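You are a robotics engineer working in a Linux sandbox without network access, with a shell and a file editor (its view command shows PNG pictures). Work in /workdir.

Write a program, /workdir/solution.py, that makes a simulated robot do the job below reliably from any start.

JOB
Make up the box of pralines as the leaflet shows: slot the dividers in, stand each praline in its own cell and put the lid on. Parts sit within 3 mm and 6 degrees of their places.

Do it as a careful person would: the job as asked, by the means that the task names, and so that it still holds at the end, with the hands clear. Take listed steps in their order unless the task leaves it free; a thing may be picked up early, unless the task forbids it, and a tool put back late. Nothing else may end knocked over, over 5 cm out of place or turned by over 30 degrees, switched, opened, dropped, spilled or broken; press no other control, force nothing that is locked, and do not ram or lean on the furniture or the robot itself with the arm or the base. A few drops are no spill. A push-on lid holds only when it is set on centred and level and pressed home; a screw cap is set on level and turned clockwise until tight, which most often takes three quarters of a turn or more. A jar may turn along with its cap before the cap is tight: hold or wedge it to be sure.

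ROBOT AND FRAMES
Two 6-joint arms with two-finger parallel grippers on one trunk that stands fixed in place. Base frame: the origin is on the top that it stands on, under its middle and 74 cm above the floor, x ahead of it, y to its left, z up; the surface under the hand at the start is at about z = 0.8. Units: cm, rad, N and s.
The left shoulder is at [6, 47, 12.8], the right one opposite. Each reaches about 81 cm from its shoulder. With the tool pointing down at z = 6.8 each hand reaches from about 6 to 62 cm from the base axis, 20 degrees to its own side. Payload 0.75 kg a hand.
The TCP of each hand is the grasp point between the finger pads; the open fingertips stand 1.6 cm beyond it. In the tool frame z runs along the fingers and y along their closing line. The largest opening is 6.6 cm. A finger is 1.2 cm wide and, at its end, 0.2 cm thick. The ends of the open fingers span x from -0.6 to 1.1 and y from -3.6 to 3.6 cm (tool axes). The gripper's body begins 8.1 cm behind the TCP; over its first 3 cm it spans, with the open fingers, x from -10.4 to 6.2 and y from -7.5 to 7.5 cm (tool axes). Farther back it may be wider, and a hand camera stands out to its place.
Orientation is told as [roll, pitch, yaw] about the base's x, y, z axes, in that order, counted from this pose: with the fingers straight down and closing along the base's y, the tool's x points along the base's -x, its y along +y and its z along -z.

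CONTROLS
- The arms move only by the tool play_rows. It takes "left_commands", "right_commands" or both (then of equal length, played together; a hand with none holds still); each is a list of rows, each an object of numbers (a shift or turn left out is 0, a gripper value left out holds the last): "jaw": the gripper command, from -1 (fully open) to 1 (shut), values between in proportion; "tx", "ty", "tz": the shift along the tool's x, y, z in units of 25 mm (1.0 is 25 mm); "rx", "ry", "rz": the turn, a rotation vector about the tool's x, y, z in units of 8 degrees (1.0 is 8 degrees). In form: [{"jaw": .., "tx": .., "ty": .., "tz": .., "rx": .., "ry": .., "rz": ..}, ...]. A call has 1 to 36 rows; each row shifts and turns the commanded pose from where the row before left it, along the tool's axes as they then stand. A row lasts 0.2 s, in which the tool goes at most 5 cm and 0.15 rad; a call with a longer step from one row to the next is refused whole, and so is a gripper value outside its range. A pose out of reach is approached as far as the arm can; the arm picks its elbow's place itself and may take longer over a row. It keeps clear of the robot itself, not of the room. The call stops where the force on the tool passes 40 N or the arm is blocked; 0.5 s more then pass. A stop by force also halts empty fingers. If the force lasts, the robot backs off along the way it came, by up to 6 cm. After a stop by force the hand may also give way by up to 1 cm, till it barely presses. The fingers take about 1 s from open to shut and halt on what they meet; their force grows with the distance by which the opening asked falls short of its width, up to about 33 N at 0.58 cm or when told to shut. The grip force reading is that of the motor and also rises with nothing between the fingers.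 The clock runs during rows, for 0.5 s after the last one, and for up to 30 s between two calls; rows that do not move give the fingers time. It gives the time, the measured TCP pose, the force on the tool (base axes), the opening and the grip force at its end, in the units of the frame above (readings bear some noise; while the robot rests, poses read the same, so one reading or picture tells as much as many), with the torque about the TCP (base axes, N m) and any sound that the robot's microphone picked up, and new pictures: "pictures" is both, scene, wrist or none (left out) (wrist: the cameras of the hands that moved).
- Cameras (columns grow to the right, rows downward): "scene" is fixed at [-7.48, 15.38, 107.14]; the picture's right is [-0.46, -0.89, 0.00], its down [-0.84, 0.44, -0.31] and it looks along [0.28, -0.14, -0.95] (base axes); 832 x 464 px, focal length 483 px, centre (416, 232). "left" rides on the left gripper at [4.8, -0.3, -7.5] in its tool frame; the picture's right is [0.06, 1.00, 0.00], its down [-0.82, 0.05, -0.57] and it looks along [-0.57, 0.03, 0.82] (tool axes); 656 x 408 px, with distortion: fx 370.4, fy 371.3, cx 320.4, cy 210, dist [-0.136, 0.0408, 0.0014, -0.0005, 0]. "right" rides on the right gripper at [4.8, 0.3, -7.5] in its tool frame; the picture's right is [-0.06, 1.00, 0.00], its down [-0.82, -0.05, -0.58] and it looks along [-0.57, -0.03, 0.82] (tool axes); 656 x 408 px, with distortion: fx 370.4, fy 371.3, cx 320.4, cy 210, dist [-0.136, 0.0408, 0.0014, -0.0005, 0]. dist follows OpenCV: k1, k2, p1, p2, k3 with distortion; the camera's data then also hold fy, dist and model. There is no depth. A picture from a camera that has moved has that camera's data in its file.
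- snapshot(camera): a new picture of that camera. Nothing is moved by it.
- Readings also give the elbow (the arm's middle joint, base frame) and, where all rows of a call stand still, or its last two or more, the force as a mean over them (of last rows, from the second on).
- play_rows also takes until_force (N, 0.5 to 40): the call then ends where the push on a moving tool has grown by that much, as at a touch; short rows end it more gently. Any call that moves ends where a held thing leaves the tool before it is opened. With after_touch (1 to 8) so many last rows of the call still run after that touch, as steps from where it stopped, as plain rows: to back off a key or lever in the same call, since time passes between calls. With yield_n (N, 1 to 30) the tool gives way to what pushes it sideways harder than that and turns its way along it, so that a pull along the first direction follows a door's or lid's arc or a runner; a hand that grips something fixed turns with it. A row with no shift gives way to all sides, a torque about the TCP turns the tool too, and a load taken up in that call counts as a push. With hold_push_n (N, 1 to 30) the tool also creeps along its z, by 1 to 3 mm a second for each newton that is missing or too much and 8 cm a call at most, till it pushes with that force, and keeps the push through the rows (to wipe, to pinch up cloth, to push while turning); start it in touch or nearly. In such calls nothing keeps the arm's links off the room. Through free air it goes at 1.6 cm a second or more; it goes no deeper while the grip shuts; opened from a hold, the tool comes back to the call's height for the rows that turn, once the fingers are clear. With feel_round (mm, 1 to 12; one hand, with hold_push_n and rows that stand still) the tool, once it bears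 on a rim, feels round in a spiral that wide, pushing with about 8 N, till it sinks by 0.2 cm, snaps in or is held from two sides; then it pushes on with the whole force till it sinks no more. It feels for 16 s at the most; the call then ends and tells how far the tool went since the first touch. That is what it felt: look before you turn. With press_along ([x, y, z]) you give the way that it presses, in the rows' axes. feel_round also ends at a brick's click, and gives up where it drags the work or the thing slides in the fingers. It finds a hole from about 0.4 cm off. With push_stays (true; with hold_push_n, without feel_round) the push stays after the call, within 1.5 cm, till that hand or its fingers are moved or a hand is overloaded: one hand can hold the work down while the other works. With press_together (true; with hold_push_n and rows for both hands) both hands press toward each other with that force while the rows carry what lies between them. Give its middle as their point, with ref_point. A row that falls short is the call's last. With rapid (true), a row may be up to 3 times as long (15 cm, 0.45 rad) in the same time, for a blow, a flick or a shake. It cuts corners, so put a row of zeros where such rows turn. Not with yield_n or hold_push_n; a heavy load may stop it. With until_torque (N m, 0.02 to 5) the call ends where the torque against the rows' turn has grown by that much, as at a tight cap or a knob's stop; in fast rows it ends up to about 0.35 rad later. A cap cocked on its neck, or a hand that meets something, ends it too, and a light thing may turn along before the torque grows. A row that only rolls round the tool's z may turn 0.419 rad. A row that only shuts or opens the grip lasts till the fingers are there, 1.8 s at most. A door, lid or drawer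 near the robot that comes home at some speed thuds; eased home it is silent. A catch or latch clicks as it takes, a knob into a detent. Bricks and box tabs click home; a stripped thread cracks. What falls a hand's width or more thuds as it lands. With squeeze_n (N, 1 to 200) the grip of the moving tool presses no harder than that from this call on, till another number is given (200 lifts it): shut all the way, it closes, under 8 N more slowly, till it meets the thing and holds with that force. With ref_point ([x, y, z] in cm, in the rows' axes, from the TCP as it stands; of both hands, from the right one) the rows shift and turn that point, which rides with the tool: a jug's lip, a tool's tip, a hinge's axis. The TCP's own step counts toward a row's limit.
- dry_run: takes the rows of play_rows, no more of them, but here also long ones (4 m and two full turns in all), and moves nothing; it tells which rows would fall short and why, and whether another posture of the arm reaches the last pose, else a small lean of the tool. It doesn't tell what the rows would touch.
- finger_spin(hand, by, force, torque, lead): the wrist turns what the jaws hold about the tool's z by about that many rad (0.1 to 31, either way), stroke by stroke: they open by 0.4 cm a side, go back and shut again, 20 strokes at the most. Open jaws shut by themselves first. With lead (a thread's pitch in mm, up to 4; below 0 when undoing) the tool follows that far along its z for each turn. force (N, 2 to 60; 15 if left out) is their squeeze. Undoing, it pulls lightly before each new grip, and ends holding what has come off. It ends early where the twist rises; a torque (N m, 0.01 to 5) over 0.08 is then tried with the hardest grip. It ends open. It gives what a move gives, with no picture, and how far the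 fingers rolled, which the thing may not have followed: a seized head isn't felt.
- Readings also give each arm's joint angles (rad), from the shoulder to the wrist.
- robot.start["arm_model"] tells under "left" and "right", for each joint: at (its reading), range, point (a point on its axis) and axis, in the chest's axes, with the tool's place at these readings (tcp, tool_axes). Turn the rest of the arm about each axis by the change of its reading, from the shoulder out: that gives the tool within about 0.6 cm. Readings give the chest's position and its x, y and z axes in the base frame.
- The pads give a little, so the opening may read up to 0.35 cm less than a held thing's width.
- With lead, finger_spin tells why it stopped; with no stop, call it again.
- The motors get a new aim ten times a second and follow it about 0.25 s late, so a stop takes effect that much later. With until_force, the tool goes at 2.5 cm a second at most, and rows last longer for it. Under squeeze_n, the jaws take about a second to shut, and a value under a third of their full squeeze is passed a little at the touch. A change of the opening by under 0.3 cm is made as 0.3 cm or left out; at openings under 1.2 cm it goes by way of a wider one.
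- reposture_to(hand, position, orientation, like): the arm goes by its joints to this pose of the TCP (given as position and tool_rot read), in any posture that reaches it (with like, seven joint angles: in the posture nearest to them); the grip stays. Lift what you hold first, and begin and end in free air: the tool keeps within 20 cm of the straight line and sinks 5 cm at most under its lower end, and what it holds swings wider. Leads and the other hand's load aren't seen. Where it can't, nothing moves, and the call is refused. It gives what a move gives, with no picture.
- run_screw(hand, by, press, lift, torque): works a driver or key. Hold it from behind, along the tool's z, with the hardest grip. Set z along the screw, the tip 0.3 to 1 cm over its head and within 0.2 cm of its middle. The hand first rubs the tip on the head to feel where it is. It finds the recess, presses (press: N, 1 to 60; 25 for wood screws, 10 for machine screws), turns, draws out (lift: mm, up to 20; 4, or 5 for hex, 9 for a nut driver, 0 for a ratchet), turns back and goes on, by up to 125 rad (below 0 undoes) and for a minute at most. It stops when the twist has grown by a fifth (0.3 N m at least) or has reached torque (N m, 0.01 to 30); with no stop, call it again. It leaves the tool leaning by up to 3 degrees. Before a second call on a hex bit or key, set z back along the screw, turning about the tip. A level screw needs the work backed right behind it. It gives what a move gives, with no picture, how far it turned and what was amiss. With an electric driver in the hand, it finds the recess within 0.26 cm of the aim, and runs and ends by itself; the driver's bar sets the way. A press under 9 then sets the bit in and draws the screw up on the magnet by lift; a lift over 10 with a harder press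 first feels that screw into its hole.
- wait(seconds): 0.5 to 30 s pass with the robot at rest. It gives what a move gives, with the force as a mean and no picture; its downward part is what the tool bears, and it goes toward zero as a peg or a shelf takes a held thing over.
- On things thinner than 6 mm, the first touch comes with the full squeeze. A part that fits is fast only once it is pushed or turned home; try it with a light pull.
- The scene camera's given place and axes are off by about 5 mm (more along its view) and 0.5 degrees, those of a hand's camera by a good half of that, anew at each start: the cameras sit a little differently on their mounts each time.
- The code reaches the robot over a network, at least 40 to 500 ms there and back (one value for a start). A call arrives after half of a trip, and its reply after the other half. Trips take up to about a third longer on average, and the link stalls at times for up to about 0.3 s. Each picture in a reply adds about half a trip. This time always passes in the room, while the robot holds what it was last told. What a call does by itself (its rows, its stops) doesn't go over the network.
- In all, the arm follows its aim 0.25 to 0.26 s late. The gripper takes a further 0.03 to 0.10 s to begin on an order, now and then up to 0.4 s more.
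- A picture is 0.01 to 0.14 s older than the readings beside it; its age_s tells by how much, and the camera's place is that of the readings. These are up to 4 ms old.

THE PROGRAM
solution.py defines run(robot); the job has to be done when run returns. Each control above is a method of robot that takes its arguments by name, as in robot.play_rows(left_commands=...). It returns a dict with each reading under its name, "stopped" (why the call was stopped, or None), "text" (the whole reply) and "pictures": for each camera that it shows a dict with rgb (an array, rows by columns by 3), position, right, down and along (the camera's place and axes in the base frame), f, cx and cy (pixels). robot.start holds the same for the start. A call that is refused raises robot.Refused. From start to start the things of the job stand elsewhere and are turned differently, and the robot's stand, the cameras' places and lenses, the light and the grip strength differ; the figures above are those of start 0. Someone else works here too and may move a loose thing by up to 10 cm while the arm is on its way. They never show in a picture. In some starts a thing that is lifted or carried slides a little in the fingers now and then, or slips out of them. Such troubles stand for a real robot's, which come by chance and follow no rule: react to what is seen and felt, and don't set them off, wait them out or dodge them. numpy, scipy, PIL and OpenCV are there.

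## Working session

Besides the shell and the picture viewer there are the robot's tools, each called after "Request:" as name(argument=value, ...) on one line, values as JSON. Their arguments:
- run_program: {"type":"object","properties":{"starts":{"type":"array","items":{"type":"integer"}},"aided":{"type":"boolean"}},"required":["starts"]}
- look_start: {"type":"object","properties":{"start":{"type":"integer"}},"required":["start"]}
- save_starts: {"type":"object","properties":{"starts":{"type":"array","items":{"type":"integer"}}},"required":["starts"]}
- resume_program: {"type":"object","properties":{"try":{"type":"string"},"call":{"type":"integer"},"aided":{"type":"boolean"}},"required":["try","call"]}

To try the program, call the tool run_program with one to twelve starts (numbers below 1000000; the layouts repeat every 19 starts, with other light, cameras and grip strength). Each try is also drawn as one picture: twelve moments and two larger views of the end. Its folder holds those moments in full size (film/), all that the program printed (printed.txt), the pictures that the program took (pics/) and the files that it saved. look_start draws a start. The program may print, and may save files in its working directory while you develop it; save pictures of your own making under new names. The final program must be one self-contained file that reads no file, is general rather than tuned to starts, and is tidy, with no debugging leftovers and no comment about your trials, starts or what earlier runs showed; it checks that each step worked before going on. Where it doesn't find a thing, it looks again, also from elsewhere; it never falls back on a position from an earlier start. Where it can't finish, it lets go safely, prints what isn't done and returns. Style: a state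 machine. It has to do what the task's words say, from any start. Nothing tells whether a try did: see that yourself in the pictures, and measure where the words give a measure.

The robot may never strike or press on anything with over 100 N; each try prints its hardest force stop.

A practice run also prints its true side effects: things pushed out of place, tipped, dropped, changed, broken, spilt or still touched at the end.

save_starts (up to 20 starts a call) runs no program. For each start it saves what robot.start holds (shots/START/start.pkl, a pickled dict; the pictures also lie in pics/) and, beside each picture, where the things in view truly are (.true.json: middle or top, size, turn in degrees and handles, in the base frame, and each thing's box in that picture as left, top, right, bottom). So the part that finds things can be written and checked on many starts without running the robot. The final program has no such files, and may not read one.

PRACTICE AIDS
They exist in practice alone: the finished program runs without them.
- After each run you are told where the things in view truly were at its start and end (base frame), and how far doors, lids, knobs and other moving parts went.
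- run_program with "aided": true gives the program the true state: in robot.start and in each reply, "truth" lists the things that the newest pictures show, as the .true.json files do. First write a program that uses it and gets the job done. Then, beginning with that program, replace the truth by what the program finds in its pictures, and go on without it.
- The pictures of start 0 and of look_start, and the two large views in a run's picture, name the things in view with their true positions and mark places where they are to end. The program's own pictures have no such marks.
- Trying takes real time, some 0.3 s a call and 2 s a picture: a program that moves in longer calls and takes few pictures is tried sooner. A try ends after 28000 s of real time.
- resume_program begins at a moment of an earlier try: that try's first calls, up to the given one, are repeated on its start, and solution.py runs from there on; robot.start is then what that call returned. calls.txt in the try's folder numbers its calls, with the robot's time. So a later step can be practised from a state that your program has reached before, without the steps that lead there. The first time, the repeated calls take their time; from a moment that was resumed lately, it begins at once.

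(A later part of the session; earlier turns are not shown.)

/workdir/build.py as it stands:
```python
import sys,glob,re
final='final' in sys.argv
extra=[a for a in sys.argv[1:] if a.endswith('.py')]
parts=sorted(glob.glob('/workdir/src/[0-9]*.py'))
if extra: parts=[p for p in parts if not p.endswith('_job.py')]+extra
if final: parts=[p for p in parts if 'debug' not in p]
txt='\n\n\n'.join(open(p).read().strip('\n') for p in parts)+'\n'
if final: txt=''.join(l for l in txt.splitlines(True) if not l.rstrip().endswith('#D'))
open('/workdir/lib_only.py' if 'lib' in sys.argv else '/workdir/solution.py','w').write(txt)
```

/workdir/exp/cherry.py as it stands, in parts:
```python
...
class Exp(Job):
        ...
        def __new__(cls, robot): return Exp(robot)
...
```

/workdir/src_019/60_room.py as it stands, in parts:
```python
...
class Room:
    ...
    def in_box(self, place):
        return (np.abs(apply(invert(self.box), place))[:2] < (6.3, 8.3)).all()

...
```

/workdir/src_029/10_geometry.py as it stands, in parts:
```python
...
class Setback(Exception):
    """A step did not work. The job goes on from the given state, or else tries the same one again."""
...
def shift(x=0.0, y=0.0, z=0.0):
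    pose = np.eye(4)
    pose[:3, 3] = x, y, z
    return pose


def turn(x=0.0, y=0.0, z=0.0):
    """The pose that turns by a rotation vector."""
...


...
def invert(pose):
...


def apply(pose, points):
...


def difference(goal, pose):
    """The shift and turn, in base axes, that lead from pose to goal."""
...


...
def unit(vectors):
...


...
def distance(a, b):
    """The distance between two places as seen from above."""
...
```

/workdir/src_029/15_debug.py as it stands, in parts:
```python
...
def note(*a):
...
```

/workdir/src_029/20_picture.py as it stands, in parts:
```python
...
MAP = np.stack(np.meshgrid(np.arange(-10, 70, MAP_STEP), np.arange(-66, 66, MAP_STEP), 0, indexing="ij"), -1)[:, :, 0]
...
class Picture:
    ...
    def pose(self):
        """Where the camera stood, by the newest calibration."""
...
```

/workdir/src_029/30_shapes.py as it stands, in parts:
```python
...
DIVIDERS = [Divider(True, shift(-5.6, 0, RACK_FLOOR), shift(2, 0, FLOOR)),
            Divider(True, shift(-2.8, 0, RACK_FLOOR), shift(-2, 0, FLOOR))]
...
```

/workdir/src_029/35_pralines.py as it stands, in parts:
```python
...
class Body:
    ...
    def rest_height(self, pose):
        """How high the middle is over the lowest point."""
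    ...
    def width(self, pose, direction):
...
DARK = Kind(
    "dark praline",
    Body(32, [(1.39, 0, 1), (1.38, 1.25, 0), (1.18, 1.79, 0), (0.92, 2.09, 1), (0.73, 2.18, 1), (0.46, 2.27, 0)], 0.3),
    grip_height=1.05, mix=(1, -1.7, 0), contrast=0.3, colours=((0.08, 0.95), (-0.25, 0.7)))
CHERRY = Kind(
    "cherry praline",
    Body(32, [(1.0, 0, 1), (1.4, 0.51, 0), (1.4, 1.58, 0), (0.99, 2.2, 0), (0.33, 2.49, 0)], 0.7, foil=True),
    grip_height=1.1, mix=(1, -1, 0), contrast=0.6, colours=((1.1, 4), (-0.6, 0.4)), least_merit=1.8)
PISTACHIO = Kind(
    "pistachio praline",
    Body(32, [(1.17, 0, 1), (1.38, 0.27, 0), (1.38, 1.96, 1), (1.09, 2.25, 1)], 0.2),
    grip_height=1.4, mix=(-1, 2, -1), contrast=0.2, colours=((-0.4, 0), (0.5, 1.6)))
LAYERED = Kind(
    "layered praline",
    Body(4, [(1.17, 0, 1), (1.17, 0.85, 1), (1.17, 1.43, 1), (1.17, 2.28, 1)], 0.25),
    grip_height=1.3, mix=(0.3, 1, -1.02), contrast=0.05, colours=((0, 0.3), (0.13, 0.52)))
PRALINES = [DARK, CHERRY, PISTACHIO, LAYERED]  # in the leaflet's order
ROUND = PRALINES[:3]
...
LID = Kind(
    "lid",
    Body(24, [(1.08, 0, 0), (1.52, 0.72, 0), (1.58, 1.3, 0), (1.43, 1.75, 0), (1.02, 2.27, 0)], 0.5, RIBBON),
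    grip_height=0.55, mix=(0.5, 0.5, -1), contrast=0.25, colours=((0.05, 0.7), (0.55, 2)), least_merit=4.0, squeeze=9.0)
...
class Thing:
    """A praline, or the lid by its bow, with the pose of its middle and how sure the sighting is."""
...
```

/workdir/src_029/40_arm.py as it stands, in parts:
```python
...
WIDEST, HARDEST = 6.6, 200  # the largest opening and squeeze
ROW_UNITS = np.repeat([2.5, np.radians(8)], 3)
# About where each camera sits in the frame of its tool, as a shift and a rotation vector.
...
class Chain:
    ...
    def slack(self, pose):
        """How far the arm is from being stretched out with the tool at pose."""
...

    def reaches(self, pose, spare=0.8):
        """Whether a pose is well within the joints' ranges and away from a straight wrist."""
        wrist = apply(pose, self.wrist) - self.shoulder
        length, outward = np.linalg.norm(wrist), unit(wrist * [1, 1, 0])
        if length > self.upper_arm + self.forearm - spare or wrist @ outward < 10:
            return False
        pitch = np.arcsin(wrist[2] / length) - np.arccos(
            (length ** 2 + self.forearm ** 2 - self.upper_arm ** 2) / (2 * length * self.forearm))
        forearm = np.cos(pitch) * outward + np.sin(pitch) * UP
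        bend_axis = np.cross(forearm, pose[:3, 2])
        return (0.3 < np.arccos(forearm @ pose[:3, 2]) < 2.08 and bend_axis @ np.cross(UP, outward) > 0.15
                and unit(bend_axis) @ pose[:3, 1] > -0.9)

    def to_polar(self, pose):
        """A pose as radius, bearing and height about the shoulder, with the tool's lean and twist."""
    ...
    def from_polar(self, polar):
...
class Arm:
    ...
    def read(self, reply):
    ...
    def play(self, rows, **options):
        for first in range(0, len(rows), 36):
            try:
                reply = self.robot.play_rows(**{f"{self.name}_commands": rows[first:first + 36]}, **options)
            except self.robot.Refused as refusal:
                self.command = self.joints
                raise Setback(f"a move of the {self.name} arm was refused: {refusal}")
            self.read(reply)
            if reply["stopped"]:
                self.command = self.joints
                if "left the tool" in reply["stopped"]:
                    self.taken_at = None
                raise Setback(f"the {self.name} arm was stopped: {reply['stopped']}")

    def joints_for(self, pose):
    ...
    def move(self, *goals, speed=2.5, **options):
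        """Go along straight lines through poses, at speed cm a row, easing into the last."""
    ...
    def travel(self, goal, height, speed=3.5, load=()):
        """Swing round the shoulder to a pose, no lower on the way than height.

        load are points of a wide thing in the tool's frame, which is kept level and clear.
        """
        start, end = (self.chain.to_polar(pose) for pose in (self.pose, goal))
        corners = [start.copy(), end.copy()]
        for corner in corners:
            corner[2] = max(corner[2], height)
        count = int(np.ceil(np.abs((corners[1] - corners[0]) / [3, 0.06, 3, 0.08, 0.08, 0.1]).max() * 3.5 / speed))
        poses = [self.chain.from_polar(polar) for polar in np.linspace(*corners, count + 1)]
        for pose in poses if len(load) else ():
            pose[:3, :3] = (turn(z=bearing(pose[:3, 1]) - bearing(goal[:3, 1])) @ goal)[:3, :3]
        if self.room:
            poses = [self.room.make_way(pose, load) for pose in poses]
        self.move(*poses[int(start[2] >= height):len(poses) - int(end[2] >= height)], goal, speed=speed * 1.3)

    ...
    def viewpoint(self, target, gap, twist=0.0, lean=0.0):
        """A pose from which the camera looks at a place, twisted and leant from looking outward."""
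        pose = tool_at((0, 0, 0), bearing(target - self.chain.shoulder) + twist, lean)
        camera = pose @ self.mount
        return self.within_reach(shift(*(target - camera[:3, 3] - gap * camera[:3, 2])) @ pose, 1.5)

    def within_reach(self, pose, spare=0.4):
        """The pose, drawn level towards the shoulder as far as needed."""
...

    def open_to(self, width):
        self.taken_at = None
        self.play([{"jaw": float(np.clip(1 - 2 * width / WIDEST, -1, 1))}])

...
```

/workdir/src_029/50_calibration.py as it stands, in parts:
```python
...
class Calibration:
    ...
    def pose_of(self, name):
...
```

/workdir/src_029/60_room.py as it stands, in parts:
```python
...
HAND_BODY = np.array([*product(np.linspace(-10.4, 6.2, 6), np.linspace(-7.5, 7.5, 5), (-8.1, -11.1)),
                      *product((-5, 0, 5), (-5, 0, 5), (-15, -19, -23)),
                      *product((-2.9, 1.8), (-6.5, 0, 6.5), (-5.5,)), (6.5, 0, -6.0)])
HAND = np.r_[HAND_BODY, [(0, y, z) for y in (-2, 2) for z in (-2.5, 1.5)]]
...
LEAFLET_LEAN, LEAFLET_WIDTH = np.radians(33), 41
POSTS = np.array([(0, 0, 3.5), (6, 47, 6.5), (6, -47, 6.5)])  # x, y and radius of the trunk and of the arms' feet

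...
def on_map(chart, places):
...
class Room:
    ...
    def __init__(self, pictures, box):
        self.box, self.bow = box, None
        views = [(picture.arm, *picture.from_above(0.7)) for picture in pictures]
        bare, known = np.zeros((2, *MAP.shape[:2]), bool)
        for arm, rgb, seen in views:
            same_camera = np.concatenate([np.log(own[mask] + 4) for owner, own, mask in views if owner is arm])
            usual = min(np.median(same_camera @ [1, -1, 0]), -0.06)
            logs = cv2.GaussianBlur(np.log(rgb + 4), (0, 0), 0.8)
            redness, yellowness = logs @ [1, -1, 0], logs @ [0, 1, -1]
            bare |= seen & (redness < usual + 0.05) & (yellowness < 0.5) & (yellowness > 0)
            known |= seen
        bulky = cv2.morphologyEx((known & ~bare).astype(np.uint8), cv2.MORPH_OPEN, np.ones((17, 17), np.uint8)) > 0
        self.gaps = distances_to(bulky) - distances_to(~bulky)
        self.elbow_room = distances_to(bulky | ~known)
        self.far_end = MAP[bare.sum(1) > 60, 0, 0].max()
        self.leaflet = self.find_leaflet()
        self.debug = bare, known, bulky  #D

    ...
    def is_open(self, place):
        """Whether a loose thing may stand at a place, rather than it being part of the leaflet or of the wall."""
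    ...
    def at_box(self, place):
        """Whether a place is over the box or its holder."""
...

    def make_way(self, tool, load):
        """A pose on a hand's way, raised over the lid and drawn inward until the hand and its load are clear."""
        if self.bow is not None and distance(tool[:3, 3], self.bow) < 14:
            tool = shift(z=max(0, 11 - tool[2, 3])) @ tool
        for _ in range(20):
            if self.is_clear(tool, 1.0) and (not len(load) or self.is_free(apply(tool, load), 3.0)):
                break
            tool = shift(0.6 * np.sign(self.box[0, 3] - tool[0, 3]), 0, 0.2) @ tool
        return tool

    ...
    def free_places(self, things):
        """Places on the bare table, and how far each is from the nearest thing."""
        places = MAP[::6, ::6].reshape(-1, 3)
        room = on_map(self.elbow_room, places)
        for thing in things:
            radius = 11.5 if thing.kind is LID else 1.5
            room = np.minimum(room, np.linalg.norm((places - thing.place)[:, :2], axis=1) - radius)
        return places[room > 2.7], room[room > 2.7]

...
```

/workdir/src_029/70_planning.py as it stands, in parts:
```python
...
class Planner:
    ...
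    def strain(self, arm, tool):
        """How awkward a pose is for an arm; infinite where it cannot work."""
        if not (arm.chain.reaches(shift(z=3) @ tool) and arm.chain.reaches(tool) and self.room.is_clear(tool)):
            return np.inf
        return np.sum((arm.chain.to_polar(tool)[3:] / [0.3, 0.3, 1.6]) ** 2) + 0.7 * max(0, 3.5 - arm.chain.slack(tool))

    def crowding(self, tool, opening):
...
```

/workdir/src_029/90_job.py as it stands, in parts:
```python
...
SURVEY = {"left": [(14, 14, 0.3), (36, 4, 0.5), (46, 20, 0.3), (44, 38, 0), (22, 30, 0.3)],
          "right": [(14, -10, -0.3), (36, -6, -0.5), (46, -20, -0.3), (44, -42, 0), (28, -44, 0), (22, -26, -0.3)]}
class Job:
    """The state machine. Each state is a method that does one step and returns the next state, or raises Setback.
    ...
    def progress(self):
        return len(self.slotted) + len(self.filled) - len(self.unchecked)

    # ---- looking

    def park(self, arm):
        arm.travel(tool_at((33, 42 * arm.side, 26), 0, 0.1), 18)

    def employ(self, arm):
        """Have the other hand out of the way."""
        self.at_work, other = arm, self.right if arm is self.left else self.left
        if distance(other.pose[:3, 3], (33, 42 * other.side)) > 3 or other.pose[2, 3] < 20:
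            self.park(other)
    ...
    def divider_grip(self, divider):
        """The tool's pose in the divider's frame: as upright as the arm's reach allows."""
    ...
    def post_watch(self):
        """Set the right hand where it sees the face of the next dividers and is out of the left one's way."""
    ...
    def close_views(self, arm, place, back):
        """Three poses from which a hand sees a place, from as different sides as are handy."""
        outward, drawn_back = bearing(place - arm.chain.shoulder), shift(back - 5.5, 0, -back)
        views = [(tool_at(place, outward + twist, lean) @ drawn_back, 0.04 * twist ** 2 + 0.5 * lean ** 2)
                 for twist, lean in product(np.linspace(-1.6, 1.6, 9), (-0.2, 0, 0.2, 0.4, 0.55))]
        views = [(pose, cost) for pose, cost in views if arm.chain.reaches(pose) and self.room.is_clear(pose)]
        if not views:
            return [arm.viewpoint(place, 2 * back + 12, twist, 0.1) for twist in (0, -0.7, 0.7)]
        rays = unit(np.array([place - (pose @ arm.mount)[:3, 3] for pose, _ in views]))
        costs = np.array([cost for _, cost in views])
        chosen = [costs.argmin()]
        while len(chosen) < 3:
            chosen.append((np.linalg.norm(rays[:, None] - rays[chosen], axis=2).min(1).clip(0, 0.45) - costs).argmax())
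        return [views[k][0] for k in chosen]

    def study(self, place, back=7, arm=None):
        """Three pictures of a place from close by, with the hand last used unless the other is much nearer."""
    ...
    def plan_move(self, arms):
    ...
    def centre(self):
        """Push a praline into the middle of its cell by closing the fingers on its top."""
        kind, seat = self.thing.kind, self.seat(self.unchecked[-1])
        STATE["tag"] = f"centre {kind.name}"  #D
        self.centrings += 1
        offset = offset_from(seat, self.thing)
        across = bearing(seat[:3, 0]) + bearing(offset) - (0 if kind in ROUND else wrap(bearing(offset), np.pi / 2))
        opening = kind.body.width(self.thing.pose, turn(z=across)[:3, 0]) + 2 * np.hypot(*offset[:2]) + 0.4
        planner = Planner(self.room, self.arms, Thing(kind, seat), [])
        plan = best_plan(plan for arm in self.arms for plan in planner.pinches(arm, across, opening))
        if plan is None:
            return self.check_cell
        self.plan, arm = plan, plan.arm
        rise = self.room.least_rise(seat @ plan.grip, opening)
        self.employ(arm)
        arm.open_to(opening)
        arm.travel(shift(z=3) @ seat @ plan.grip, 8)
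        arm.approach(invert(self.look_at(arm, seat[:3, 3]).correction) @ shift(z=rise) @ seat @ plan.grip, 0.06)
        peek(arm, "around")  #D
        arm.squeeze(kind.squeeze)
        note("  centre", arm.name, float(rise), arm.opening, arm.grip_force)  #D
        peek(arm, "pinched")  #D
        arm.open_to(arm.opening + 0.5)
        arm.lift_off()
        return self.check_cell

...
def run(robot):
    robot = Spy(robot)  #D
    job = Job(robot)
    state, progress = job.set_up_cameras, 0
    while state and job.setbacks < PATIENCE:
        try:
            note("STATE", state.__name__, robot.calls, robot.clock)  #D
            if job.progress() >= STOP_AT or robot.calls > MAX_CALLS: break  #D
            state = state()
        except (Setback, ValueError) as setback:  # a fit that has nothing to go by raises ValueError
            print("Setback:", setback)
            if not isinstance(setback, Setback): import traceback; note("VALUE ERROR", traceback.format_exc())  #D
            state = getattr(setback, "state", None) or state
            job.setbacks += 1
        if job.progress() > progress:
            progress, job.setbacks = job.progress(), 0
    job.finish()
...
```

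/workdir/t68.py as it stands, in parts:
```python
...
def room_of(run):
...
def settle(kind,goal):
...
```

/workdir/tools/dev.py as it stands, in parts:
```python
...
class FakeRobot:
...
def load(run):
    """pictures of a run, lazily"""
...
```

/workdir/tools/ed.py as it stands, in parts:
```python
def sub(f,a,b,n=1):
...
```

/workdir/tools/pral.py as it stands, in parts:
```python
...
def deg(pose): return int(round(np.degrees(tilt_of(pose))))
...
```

```bash
cd /workdir && cat > tools/paths.py <<'E'
"""kinematic check of travel paths: python tools/paths.py ROOM SEED COUNT [near]"""
__name__='x'
exec(open('/workdir/t68.py').read())
import collections
LIM=np.array([[-3.05433, 3.05433], [-1.81514, 1.22173], [0.03491, 3.10669], [-3.05433, 3.05433], [-1.8326, 2.19911], [-3.05433, 3.05433]])
def check(arm,path,R):
    bad={}
    prev=arm.joints
    for j in path:
        for s in (.5,1):
            q=prev+(j-prev)*s;p=arm.chain.pose(q);b=apply(p,np.r_[HAND_BODY,[(0,-3,1.6),(0,3,1.6)]])
            m=np.minimum(q-LIM[:,0],LIM[:,1]-q)
            def worst(k,v): bad[k]=round(min(bad.get(k,9),float(v)),2)
            if m.min()<.04: worst(f'joint{m.argmin()}',m.min())
            if abs(q[4])<.15: worst('straight',abs(q[4]))
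            g=(np.linalg.norm(b[:,None,:2]-POSTS[:,:2],axis=2)-POSTS[:,2]).min(0)
            if g[0]<0: worst('trunk',g[0])
            if g[1:].min()<0: worst('foot',g[1:].min())
            x,y,z=apply(invert(R.leaflet),b).T;f=z*np.sin(LEAFLET_LEAN)-x*np.cos(LEAFLET_LEAN);k=(np.abs(y)<LEAFLET_WIDTH/2)&(z<26)
            if k.any() and f[k].min()<0: worst('leaflet',f[k].min())
            if b[:,0].max()>R.far_end: worst('wall',R.far_end-b[:,0].max())
            if b[:-2,2].min()<.3: worst('table',b[:-2,2].min())
        prev=j
    return bad
def main(run,seed,count,near):
    R,arms,things=room_of(run);R.bow=None;rng=np.random.default_rng(seed)
    job=Job.__new__(Job);job.arms=arms;job.left,job.right=arms;job.room=R;job.filled=[];job.lid_fell=False;job.at_work=None
    log=[]
    for a in arms:
        a.room=R
        def follow(path,trust=0,a=a):
            b=check(a,path,R)
            if b: log.append((STATE['tag'],a.name[0],b))
            a.joints=path[-1]
        a.follow=follow;a.open_to=lambda w:None
    job.look_at=lambda arm,place:None
    home=[a.joints.copy() for a in arms];tally=collections.Counter()
    for n in range(count):
        for a,h in zip(arms,home): a.joints=h.copy();job.park(a)
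        log.clear()
        while True:
            place=np.r_[rng.uniform((-4,-30),(14,14)) if near else rng.uniform((0,-55),(R.box[0,3]+19,22)),0]
            if on_map(R.elbow_room,place[None])[0]>2 and R.is_open(place) and not R.at_box(place) and min(distance(place,t.place) for t in things)>4 and distance(place,(0,0))>8: break
        kind=PRALINES[rng.integers(4)];tilt=rng.choice({CHERRY:[0,124,180],DARK:[0,90,140],PISTACHIO:[0,90,180],LAYERED:[0]}[kind])
        p=shift(*place)@turn(z=rng.uniform(0,6.3))@turn(y=np.radians(tilt));p[2,3]=kind.body.rest_height(p)
        job.thing=Thing(kind,p);job.things=[t for t in things if t.kind is LID or rng.random()<.5];out=[]
        for step in range(8):
            plan=job.plan_move(arms)
            if plan is None: out.append('NONE');break
            a=plan.arm
            STATE['tag']=f'study{step}';job.study(job.thing.place,7,a)
            STATE['tag']=f'take{step}';a.travel(shift(z=3)@job.thing.pose@plan.grip,7.5);a.move(job.thing.pose@plan.grip);a.move(shift(z=3)@a.pose)
            STATE['tag']=f'put{step}';a.travel(shift(z=3)@plan.goal@plan.grip,8,2.2)
            if plan.cell: STATE['tag']='check';job.study(plan.goal[:3,3]);out.append('cell');break
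            job.thing=Thing(kind,settle(kind,plan.goal) if kind in ROUND else plan.goal);out.append(f"{a.name[0]}{plan.cost:.0f}({plan.goal[0,3]:.0f},{plan.goal[1,3]:.0f}){deg(job.thing.pose)}")
        tally[out[-1] if out[-1] in('cell','NONE') else 'loop']+=1;tally['bad']+=bool(log);tally['steps']+=len(out)-1
        if log or out[-1]!='cell': print(n,kind.name[:4],place[:2].round(),tilt,out,log[:4],flush=True)
    print(run,dict(tally))
main(sys.argv[1],int(sys.argv[2]),int(sys.argv[3]),len(sys.argv)>4)
E
export OMP_NUM_THREADS=1 OPENBLAS_NUM_THREADS=1
(time python tools/paths.py 021_start120 0 50 near > /tmp/a.txt 2>&1 &  python tools/paths.py 021_start120 1 50 > /tmp/b.txt 2>&1; wait); cat /tmp/a.txt /tmp/b.txt | cut -c1-260
```

```text
5 pist [ 4. 11.] 0 ['cell'] [('study0', 'r', {'trunk': -2.6}), ('study0', 'r', {'trunk': -3.14}), ('study0', 'r', {'trunk': -3.37}), ('take0', 'r', {'trunk': -0.07})]
8 dark [  3. -11.] 0 ['cell'] [('study0', 'l', {'trunk': -2.94}), ('study0', 'l', {'trunk': -2.22}), ('study0', 'l', {'trunk': -3.18}), ('take0', 'l', {'trunk': -3.26})]
11 dark [ 5. 10.] 140 ['l113(-10,14)140', 'r82(44,-45)90', 'r25(44,-45)0', 'cell'] [('study1', 'r', {'trunk': -3.28}), ('take1', 'r', {'trunk': -3.11}), ('put1', 'r', {'trunk': -2.69})]
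13 dark [ -2. -12.] 0 ['cell'] [('study0', 'r', {'trunk': -2.13}), ('take0', 'r', {'trunk': -1.48}), ('put0', 'r', {'trunk': -0.52})]
14 dark [5. 8.] 140 ['l57(5,14)90', 'r30(40,-50)0', 'cell'] [('put0', 'l', {'trunk': -0.45})]
19 cher [ -2. -10.] 124 ['r87(42,-48)124', 'r44(42,-48)52', 'r10(42,-48)0', 'cell'] [('take0', 'r', {'trunk': -0.99}), ('put0', 'r', {'trunk': -1.24})]
20 cher [8. 7.] 180 ['l78(-10,14)124', 'l47(-10,14)52', 'l14(-10,14)0', 'cell'] [('put0', 'l', {'trunk': -3.16}), ('put3', 'l', {'trunk': -3.23})]
27 pist [  7. -16.] 180 ['r74(42,-42)90', 'r26(40,-50)0', 'cell'] [('take0', 'r', {'trunk': -0.53}), ('put0', 'r', {'trunk': -0.47})]
28 laye [ 6. 10.] 0 ['cell'] [('study0', 'r', {'trunk': -3.14}), ('study0', 'r', {'trunk': -3.22}), ('study0', 'r', {'trunk': -2.9})]
30 dark [ -2. -16.] 140 ['r52(42,-42)90', 'r27(42,-42)0', 'cell'] [('put0', 'r', {'trunk': -1.74})]
36 laye [7. 8.] 0 ['NONE'] []
46 pist [-1. -9.] 0 ['cell'] [('take0', 'r', {'trunk': -1.01}), ('put0', 'r', {'trunk': -1.39})]
021_start120 {'cell': 49, 'bad': 11, 'steps': 57, 'NONE': 1}
1 cher [ 6. 20.] 124 ['l49(-10,14)52', 'l14(-10,14)0', 'cell'] [('put0', 'l', {'trunk': -0.98}), ('put2', 'l', {'trunk': -3.23})]
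16 cher [5. 7.] 180 ['l77(-10,14)124', 'l47(-10,14)52', 'l14(-10,14)0', 'cell'] [('put0', 'l', {'trunk': -3.36}), ('put3', 'l', {'trunk': -3.23})]
28 dark [  4. -15.] 90 ['r30(42,-42)0', 'cell'] [('put0', 'r', {'trunk': -0.33})]
32 pist [ 6. 11.] 90 ['l56(-10,14)0', 'cell'] [('put0', 'l', {'trunk': -3.22}), ('study1', 'l', {'trunk': -0.99}), ('put1', 'l', {'trunk': -3.31})]
021_start120 {'cell': 50, 'bad': 4, 'steps': 38}
real	2m8.389s
user	2m7.690s
sys	0m0.024s
```

```bash
cd /workdir && python - <<'E'
exec(open('tools/ed.py').read())
sub('40_arm.py','''    def reaches(self, pose, spare=0.8):
        """Whether a pose is well within the joints' ranges and away from a straight wrist."""
        wrist = apply(pose, self.wrist) - self.shoulder
        length, outward = np.linalg.norm(wrist), unit(wrist * [1, 1, 0])
        if length > self.upper_arm + self.forearm - spare or wrist @ outward < 10:
''','''    def trunk_gap(self, pose):
        """How far the hand keeps in front of the trunk, or on its own side of it."""
        points = apply(pose, HAND)[:, :2] * [1, np.sign(self.shoulder[1])]
        return np.linalg.norm(points.clip(0), axis=1).min() - TRUNK_RADIUS

    def reaches(self, pose, spare=0.8):
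        """Whether a pose is well within the joints' ranges, and away from the trunk and from a straight wrist."""
        wrist = apply(pose, self.wrist) - self.shoulder
        length, outward = np.linalg.norm(wrist), unit(wrist * [1, 1, 0])
        if length > self.upper_arm + self.forearm - spare or wrist @ outward < 10 or self.trunk_gap(pose) < 1.3:
''')
sub('40_arm.py','''ROW_UNITS =''','''TRUNK_RADIUS = 3.5
ROW_UNITS =''')
sub('40_arm.py','''            if reply["stopped"]:
                self.command = self.joints
                if "left the tool" in reply["stopped"]:
                    self.taken_at = None
                raise Setback(f"the {self.name} arm was stopped: {reply['stopped']}")
''','''            stop = reply["stopped"] or reply.get(f"{self.name} hand out of reach, approached as far as the arm can")
            if stop:
                self.command = self.joints
                if "left the tool" in stop:
                    self.taken_at = None
                raise Setback(f"the {self.name} arm was stopped: {stop}")
''')
sub('40_arm.py','''        poses = [self.chain.from_polar(polar) for polar in np.linspace(*corners, count + 1)]
''','''        poses = [self.off_trunk(self.chain.from_polar(polar)) for polar in np.linspace(*corners, count + 1)]
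''')
sub('40_arm.py','''        return self.within_reach(shift(*(target - camera[:3, 3] - gap * camera[:3, 2])) @ pose, 1.5)
''','''        return self.within_reach(self.off_trunk(shift(*(target - camera[:3, 3] - gap * camera[:3, 2])) @ pose), 1.5)
''')
sub('40_arm.py','''    def open_to(self, width):
''','''    def off_trunk(self, pose):
        """The pose, drawn ahead and to the arm's own side as far as needed to keep well off the trunk."""
        for _ in range(5):
            lack = max(0.0, 2.5 - self.chain.trunk_gap(pose))
            pose = shift(0.7 * lack, 0.7 * lack * self.side) @ pose
        return pose

    def open_to(self, width):
''')
sub('60_room.py','''POSTS = np.array([(0, 0, 3.5), (6, 47, 6.5), (6, -47, 6.5)])  # x, y and radius of the trunk and of the arms' feet''',
'''POSTS = np.array([(0, 0, TRUNK_RADIUS), (6, 47, 6.5), (6, -47, 6.5)])  # x, y and radius of the trunk and the arms' feet''')
sub('60_room.py','''        """Places on the bare table, and how far each is from the nearest thing."""
        places = MAP[::6, ::6].reshape(-1, 3)
        room = on_map(self.elbow_room, places)
''','''        """Places on the bare table in front of the trunk, and how far each is from the nearest thing."""
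        places = MAP[::6, ::6].reshape(-1, 3)
        places = places[(places[:, 0] > 3) & (np.linalg.norm(places, axis=1) > 14)]
        room = on_map(self.elbow_room, places)
''')
sub('70_planning.py','''        return np.sum((arm.chain.to_polar(tool)[3:] / [0.3, 0.3, 1.6]) ** 2) + 0.7 * max(0, 3.5 - arm.chain.slack(tool))
''','''        cramped = max(0, 3.5 - arm.chain.slack(tool)) + max(0, 4 - arm.chain.trunk_gap(tool))
        bent = np.sum((arm.chain.to_polar(tool)[3:] / [0.3, 0.3, 1.6]) ** 2)
        return bent + 0.7 * cramped + 2 * self.room.mishaps_near(tool)
''')
sub('60_room.py','''        self.box, self.bow = box, None
''','''        self.box, self.bow = box, None
        self.mishaps = []  # the poses of a tool at which taking or putting has failed
''')
sub('60_room.py','''    def make_way(self, tool, load):
''','''    def mishaps_near(self, tool):
        return sum(np.exp(-np.sum((difference(tool, pose) / np.repeat([2, 0.4], 3)) ** 2)) for pose in self.mishaps)

    def make_way(self, tool, load):
''')
E
sed -i 's/R.bow=None;/R.bow=None;R.mishaps=[];/' tools/paths.py
export OMP_NUM_THREADS=1 OPENBLAS_NUM_THREADS=1
(time python tools/paths.py 021_start120 0 80 near > /tmp/a.txt 2>&1 &  python tools/paths.py 021_start120 1 80 > /tmp/b.txt 2>&1; wait); cat /tmp/a.txt /tmp/b.txt | cut -c1-260
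```

```text
36 laye [7. 8.] 0 ['NONE'] []
66 laye [ 8. -5.] 0 ['NONE'] []
021_start120 {'cell': 78, 'bad': 0, 'steps': 81, 'NONE': 2}
68 pist [ 23. -53.] 180 ['r73(44,-45)90', 'r24(44,-45)0', 'cell'] [('study0', 'r', {'foot': -0.34})]
021_start120 {'cell': 80, 'bad': 1, 'steps': 74}
real	2m55.299s
user	2m54.001s
sys	0m0.064s
```

```bash
cd /workdir && python - <<'E'
exec(open('/workdir/tools/dev.py').read())
st,log=pickle.load(open('runs/028_start19001/log.pkl','rb'))
job=Job(FakeRobot(st))
for a in job.arms: a.off_trunk=lambda p:p
for bx,by in ((21,0),(26,5),(31,-5),(31,10)):
    job.calibration.places['box']=np.array([bx,by,0.]);job.calibration.places['rack']=np.array([bx-4.5,by+26,0.])
    print('box',bx,by)
    for a in job.arms:
        print(a.name,[round(a.chain.trunk_gap(a.viewpoint(np.array([bx,by,2.]),*v)),1) for v in ((32,0,-.1),(27,-.6,0),(25,.7,0),(24,0,.3))])
    a=job.left;print('rack',[round(a.chain.trunk_gap(a.viewpoint(np.array([bx-4.5,by+26,2.]),*v)),1) for v in ((28,0,-.1),(22,-.9,0))])
    for k in (0,2):
        job.slotted=DIVIDERS[:k];job.right.travel=lambda v,h:print('watch',k,round(job.right.chain.trunk_gap(v),1),v[:3,3]);job.post_watch()
    box=job.calibration.pose_of('box')
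    print('div',[round(job.left.chain.trunk_gap(shift(z=z)@box@d.in_box@job.divider_grip(d)),1) for d in DIVIDERS for z in (0,)])
for a in job.arms:
    for n in range(4):
        swing, aside = 0.4 * np.sin(2.2 * n), 9 * np.sin(1.3 * n) ** 3
        print(a.name,n,[round(a.chain.trunk_gap(a.viewpoint(np.array([x,y+aside*a.side,0.]),35,t+swing,-.25)),1) for x,y,t in SURVEY[a.name]])
E
```

```text
box 21 0
left [np.float64(8.1), np.float64(10.1), np.float64(0.0), np.float64(8.4)]
right [np.float64(8.1), np.float64(1.2), np.float64(9.9), np.float64(8.4)]
rack [np.float64(19.6), np.float64(24.6)]
watch gap 38
watch 0 1.5 [  3.13 -13.62  21.08]
watch gap 38
watch 2 14.3 [ 18.32 -22.31  21.08]
div [np.float64(12.0), np.float64(8.0), np.float64(11.2), np.float64(11.2), np.float64(11.5)]
box 26 5
left [np.float64(13.7), np.float64(15.7), np.float64(5.6), np.float64(14.0)]
right [np.float64(10.6), np.float64(3.8), np.float64(14.6), np.float64(10.9)]
rack [np.float64(25.8), np.float64(29.0)]
watch gap 38
watch 0 0.9 [ 8.13 -8.62 21.08]
watch gap 38
watch 2 15.1 [ 23.32 -17.31  21.08]
div [np.float64(17.0), np.float64(13.0), np.float64(16.2), np.float64(16.5), np.float64(16.6)]
box 31 -5
left [np.float64(13.9), np.float64(19.4), np.float64(9.6), np.float64(14.2)]
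right [np.float64(17.3), np.float64(9.5), np.float64(20.0), np.float64(17.6)]
rack [np.float64(22.1), np.float64(23.9)]
watch gap 35
watch 0 11.9 [ 14.94 -17.23  19.13]
watch gap 39
watch 2 25.4 [ 28.24 -28.06  21.73]
div [np.float64(22.0), np.float64(18.0), np.float64(11.1), np.float64(16.1), np.float64(21.2)]
box 31 10
left [np.float64(19.4), np.float64(21.6), np.float64(11.4), np.float64(19.7)]
right [np.float64(12.9), np.float64(8.7), np.float64(19.5), np.float64(12.8)]
rack [np.float64(32.5), np.float64(33.9)]
watch gap 38
watch 0 0.2 [13.13 -3.62 21.08]
watch gap 38
watch 2 18.2 [ 28.32 -12.31  21.08]
div [np.float64(22.0), np.float64(18.0), np.float64(21.5), np.float64(21.6), np.float64(22.4)]
left 0 [np.float64(7.3), np.float64(16.5), np.float64(30.7), np.float64(40.1), np.float64(25.0)]
left 1 [np.float64(14.1), np.float64(18.8), np.float64(34.6), np.float64(44.0), np.float64(26.0)]
left 2 [np.float64(8.9), np.float64(19.1), np.float64(34.1), np.float64(45.0), np.float64(25.7)]
left 3 [np.float64(5.9), np.float64(16.0), np.float64(29.4), np.float64(37.6), np.float64(22.1)]
right 0 [np.float64(5.1), np.float64(16.9), np.float64(30.8), np.float64(42.4), np.float64(36.2), np.float64(22.0)]
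right 1 [np.float64(11.0), np.float64(21.9), np.float64(36.6), np.float64(49.9), np.float64(43.4), np.float64(28.3)]
right 2 [np.float64(5.5), np.float64(18.4), np.float64(31.6), np.float64(42.1), np.float64(33.9), np.float64(19.3)]
right 3 [np.float64(3.7), np.float64(16.7), np.float64(30.3), np.float64(41.9), np.float64(36.6), np.float64(19.9)]
```

```bash
cd /workdir && python - <<'E'
exec(open('tools/ed.py').read())
sub('90_job.py','''        return len(self.slotted) + len(self.filled) - len(self.unchecked)
''','''        return len(self.slotted) + len(self.filled) - len(self.unchecked)

    def recover(self, state, setback):
        """The state to go on from after a setback. A grip that has failed is noted, so that another is tried."""
        print("Setback:", setback)
        if not isinstance(setback, Setback): import traceback; note("VALUE ERROR", traceback.format_exc())  #D
        self.setbacks += 1
        if state in (self.take, self.lift):
            self.room.mishaps.append(self.thing.pose @ self.plan.grip)
        return getattr(setback, "state", None) or (self.decide if state == self.take else state)
''')
sub('90_job.py','''            print("Setback:", setback)
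            if not isinstance(setback, Setback): import traceback; note("VALUE ERROR", traceback.format_exc())  #D
            state = getattr(setback, "state", None) or state
            job.setbacks += 1
''','''            state = job.recover(state, setback)
''')
sub('60_room.py','''# the poses of a tool at which taking or putting has failed''','''# the poses of a tool in which it has failed to take a thing''')
sub('90_job.py','''        opening = kind.body.width(self.thing.pose, turn(z=across)[:3, 0]) + 2 * np.hypot(*offset[:2]) + 0.4
''','''        play = 2 * np.hypot(*offset[:2]) + (0.4 if kind in ROUND else 0.85)
        opening = kind.body.width(self.thing.pose, turn(z=across)[:3, 0]) + play
''')
E
grep -n "turn_back\|turned in" src/90_job.py; cat tools/lint.py | head -40
```

```text
437:    def turn_back(self):
440:        raise Setback(f"the {self.thing.kind.name} has turned in the fingers")
451:            self.turn_back()
474:            self.turn_back()
import ast,re,builtins,collections
src=open('/workdir/solution.py').read();tree=ast.parse(src)
words=collections.Counter(re.findall(r'[A-Za-z_]\w*',re.sub(r'""".*?"""','',src,flags=re.S)))
defs=set()
for n in ast.walk(tree):
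    if isinstance(n,(ast.FunctionDef,ast.ClassDef)): defs.add(n.name)
    elif isinstance(n,ast.Name) and isinstance(n.ctx,ast.Store): defs.add(n.id)
    elif isinstance(n,ast.arg): defs.add(n.arg)
    elif isinstance(n,ast.alias): defs.add(n.asname or n.name)
    elif isinstance(n,ast.ExceptHandler) and n.name: defs.add(n.name)
print('once:',[d for d in defs if words[d]<2])
print('undefined:',{n.id for n in ast.walk(tree) if isinstance(n,ast.Name) and n.id not in defs and not hasattr(builtins,n.id)})
st={n.attr for n in ast.walk(tree) if isinstance(n,ast.Attribute) and isinstance(n.ctx,ast.Store)};ld={n.attr for n in ast.walk(tree) if isinstance(n,ast.Attribute) and isinstance(n.ctx,ast.Load)}
print('attrs never read:',st-ld)
for f in ast.walk(tree):
    if isinstance(f,ast.FunctionDef):
        s={n.id for n in ast.walk(f) if isinstance(n,ast.Name) and isinstance(n.ctx,ast.Store)}|{a.arg for a in f.args.args};l={n.id for n in ast.walk(f) if isinstance(n,ast.Name) and isinstance(n.ctx,ast.Load)}
        if s-l-{'_','self'}: print('unused in',f.name,s-l-{'_','self'})
print('longest',sorted(map(len,src.split('\n')))[-5:], sum(len(l)>130 for l in src.split('\n')))
```

```bash
cd /workdir && python - <<'E'
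exec(open('tools/ed.py').read())
sub('90_job.py','has turned in the fingers','has slid in the fingers')
sub('60_room.py',"  # x, y and radius of the trunk and the arms' feet","  # x, y and radius of trunk and arms' feet")
E
export OMP_NUM_THREADS=1 OPENBLAS_NUM_THREADS=1
(time python tools/paths.py 021_start125 2 120 > /tmp/a.txt 2>&1 &  python tools/paths.py 021_start132 3 120 > /tmp/b.txt 2>&1; wait); cat /tmp/a.txt /tmp/b.txt | cut -c1-260; python build.py final && python tools/lint.py && wc -l solution.py && python build.py
```

```text
31 cher [ 11. -35.] 180 ['r75(11,-10)124', 'r46(11,-10)52', 'r11(11,-10)0', 'cell'] [('study0', 'r', {'foot': -6.22, 'joint5': -0.77}), ('study0', 'r', {'foot': -6.26}), ('study0', 'r', {'foot': -5.93}), ('take0', 'r', {'foot': -4.55})]
82 dark [ 0. -8.] 0 ['NONE'] []
89 laye [ 2. -8.] 0 ['NONE'] []
113 pist [ 11. -36.] 0 ['cell'] [('study0', 'r', {'foot': -6.26, 'joint5': -0.53}), ('study0', 'r', {'foot': -6.15}), ('study0', 'r', {'foot': -6.28}), ('take0', 'r', {'foot': -4.94})]
021_start125 {'cell': 118, 'bad': 2, 'steps': 117, 'NONE': 2}
17 cher [ 12. -38.] 124 ['r48(8,-14)52', 'r11(8,-14)0', 'cell'] [('study0', 'r', {'foot': -6.29, 'joint5': -1.99}), ('study0', 'r', {'joint5': -2.03, 'foot': -6.31}), ('study0', 'r', {'foot': -6.29}), ('take0', 'r', {'foot': -5.32})]
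021_start132 {'cell': 120, 'bad': 1, 'steps': 111}
once: ['run']
undefined: set()
attrs never read: {'state'}
longest [119, 120, 120, 120, 120] 0
2012 solution.py
real	4m15.671s
user	4m14.285s
sys	0m0.040s
```

```bash
cd /workdir && python - <<'E'
exec(open('tools/ed.py').read())
sub('90_job.py','''            return [arm.viewpoint(place, 2 * back + 12, twist, 0.1) for twist in (0, -0.7, 0.7)]
''','''            lean = 0.1 if distance(place, arm.chain.shoulder) > 30 else -0.7
            return [arm.viewpoint(place, 2 * back + 12, twist, lean) for twist in (0, -0.6, 0.6)]
''')
sub('60_room.py','np.linalg.norm(places, axis=1) > 14','np.linalg.norm(places, axis=1) > 18')
s=open('tools/paths.py').read()
s=s.replace("rng.uniform((-4,-30),(14,14)) if near else","rng.uniform((4,-50),(24,-28)) if near=='foot' else rng.uniform((-4,-30),(14,14)) if near else").replace("len(sys.argv)>4)","sys.argv[4] if len(sys.argv)>4 else '')")
open('tools/paths.py','w').write(s)
E
export OMP_NUM_THREADS=1 OPENBLAS_NUM_THREADS=1
(time python tools/paths.py 021_start125 2 70 foot > /tmp/a.txt 2>&1 &  python tools/paths.py 021_start117 3 70 > /tmp/b.txt 2>&1; wait); cat /tmp/a.txt /tmp/b.txt | cut -c1-260
```

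```text
021_start125 {'cell': 70, 'bad': 0, 'steps': 67}
021_start117 {'cell': 70, 'bad': 0, 'steps': 59}
real	2m22.942s
user	2m21.817s
sys	0m0.048s
```

```bash
cd /workdir && python build.py
```

```text
(no output)
```

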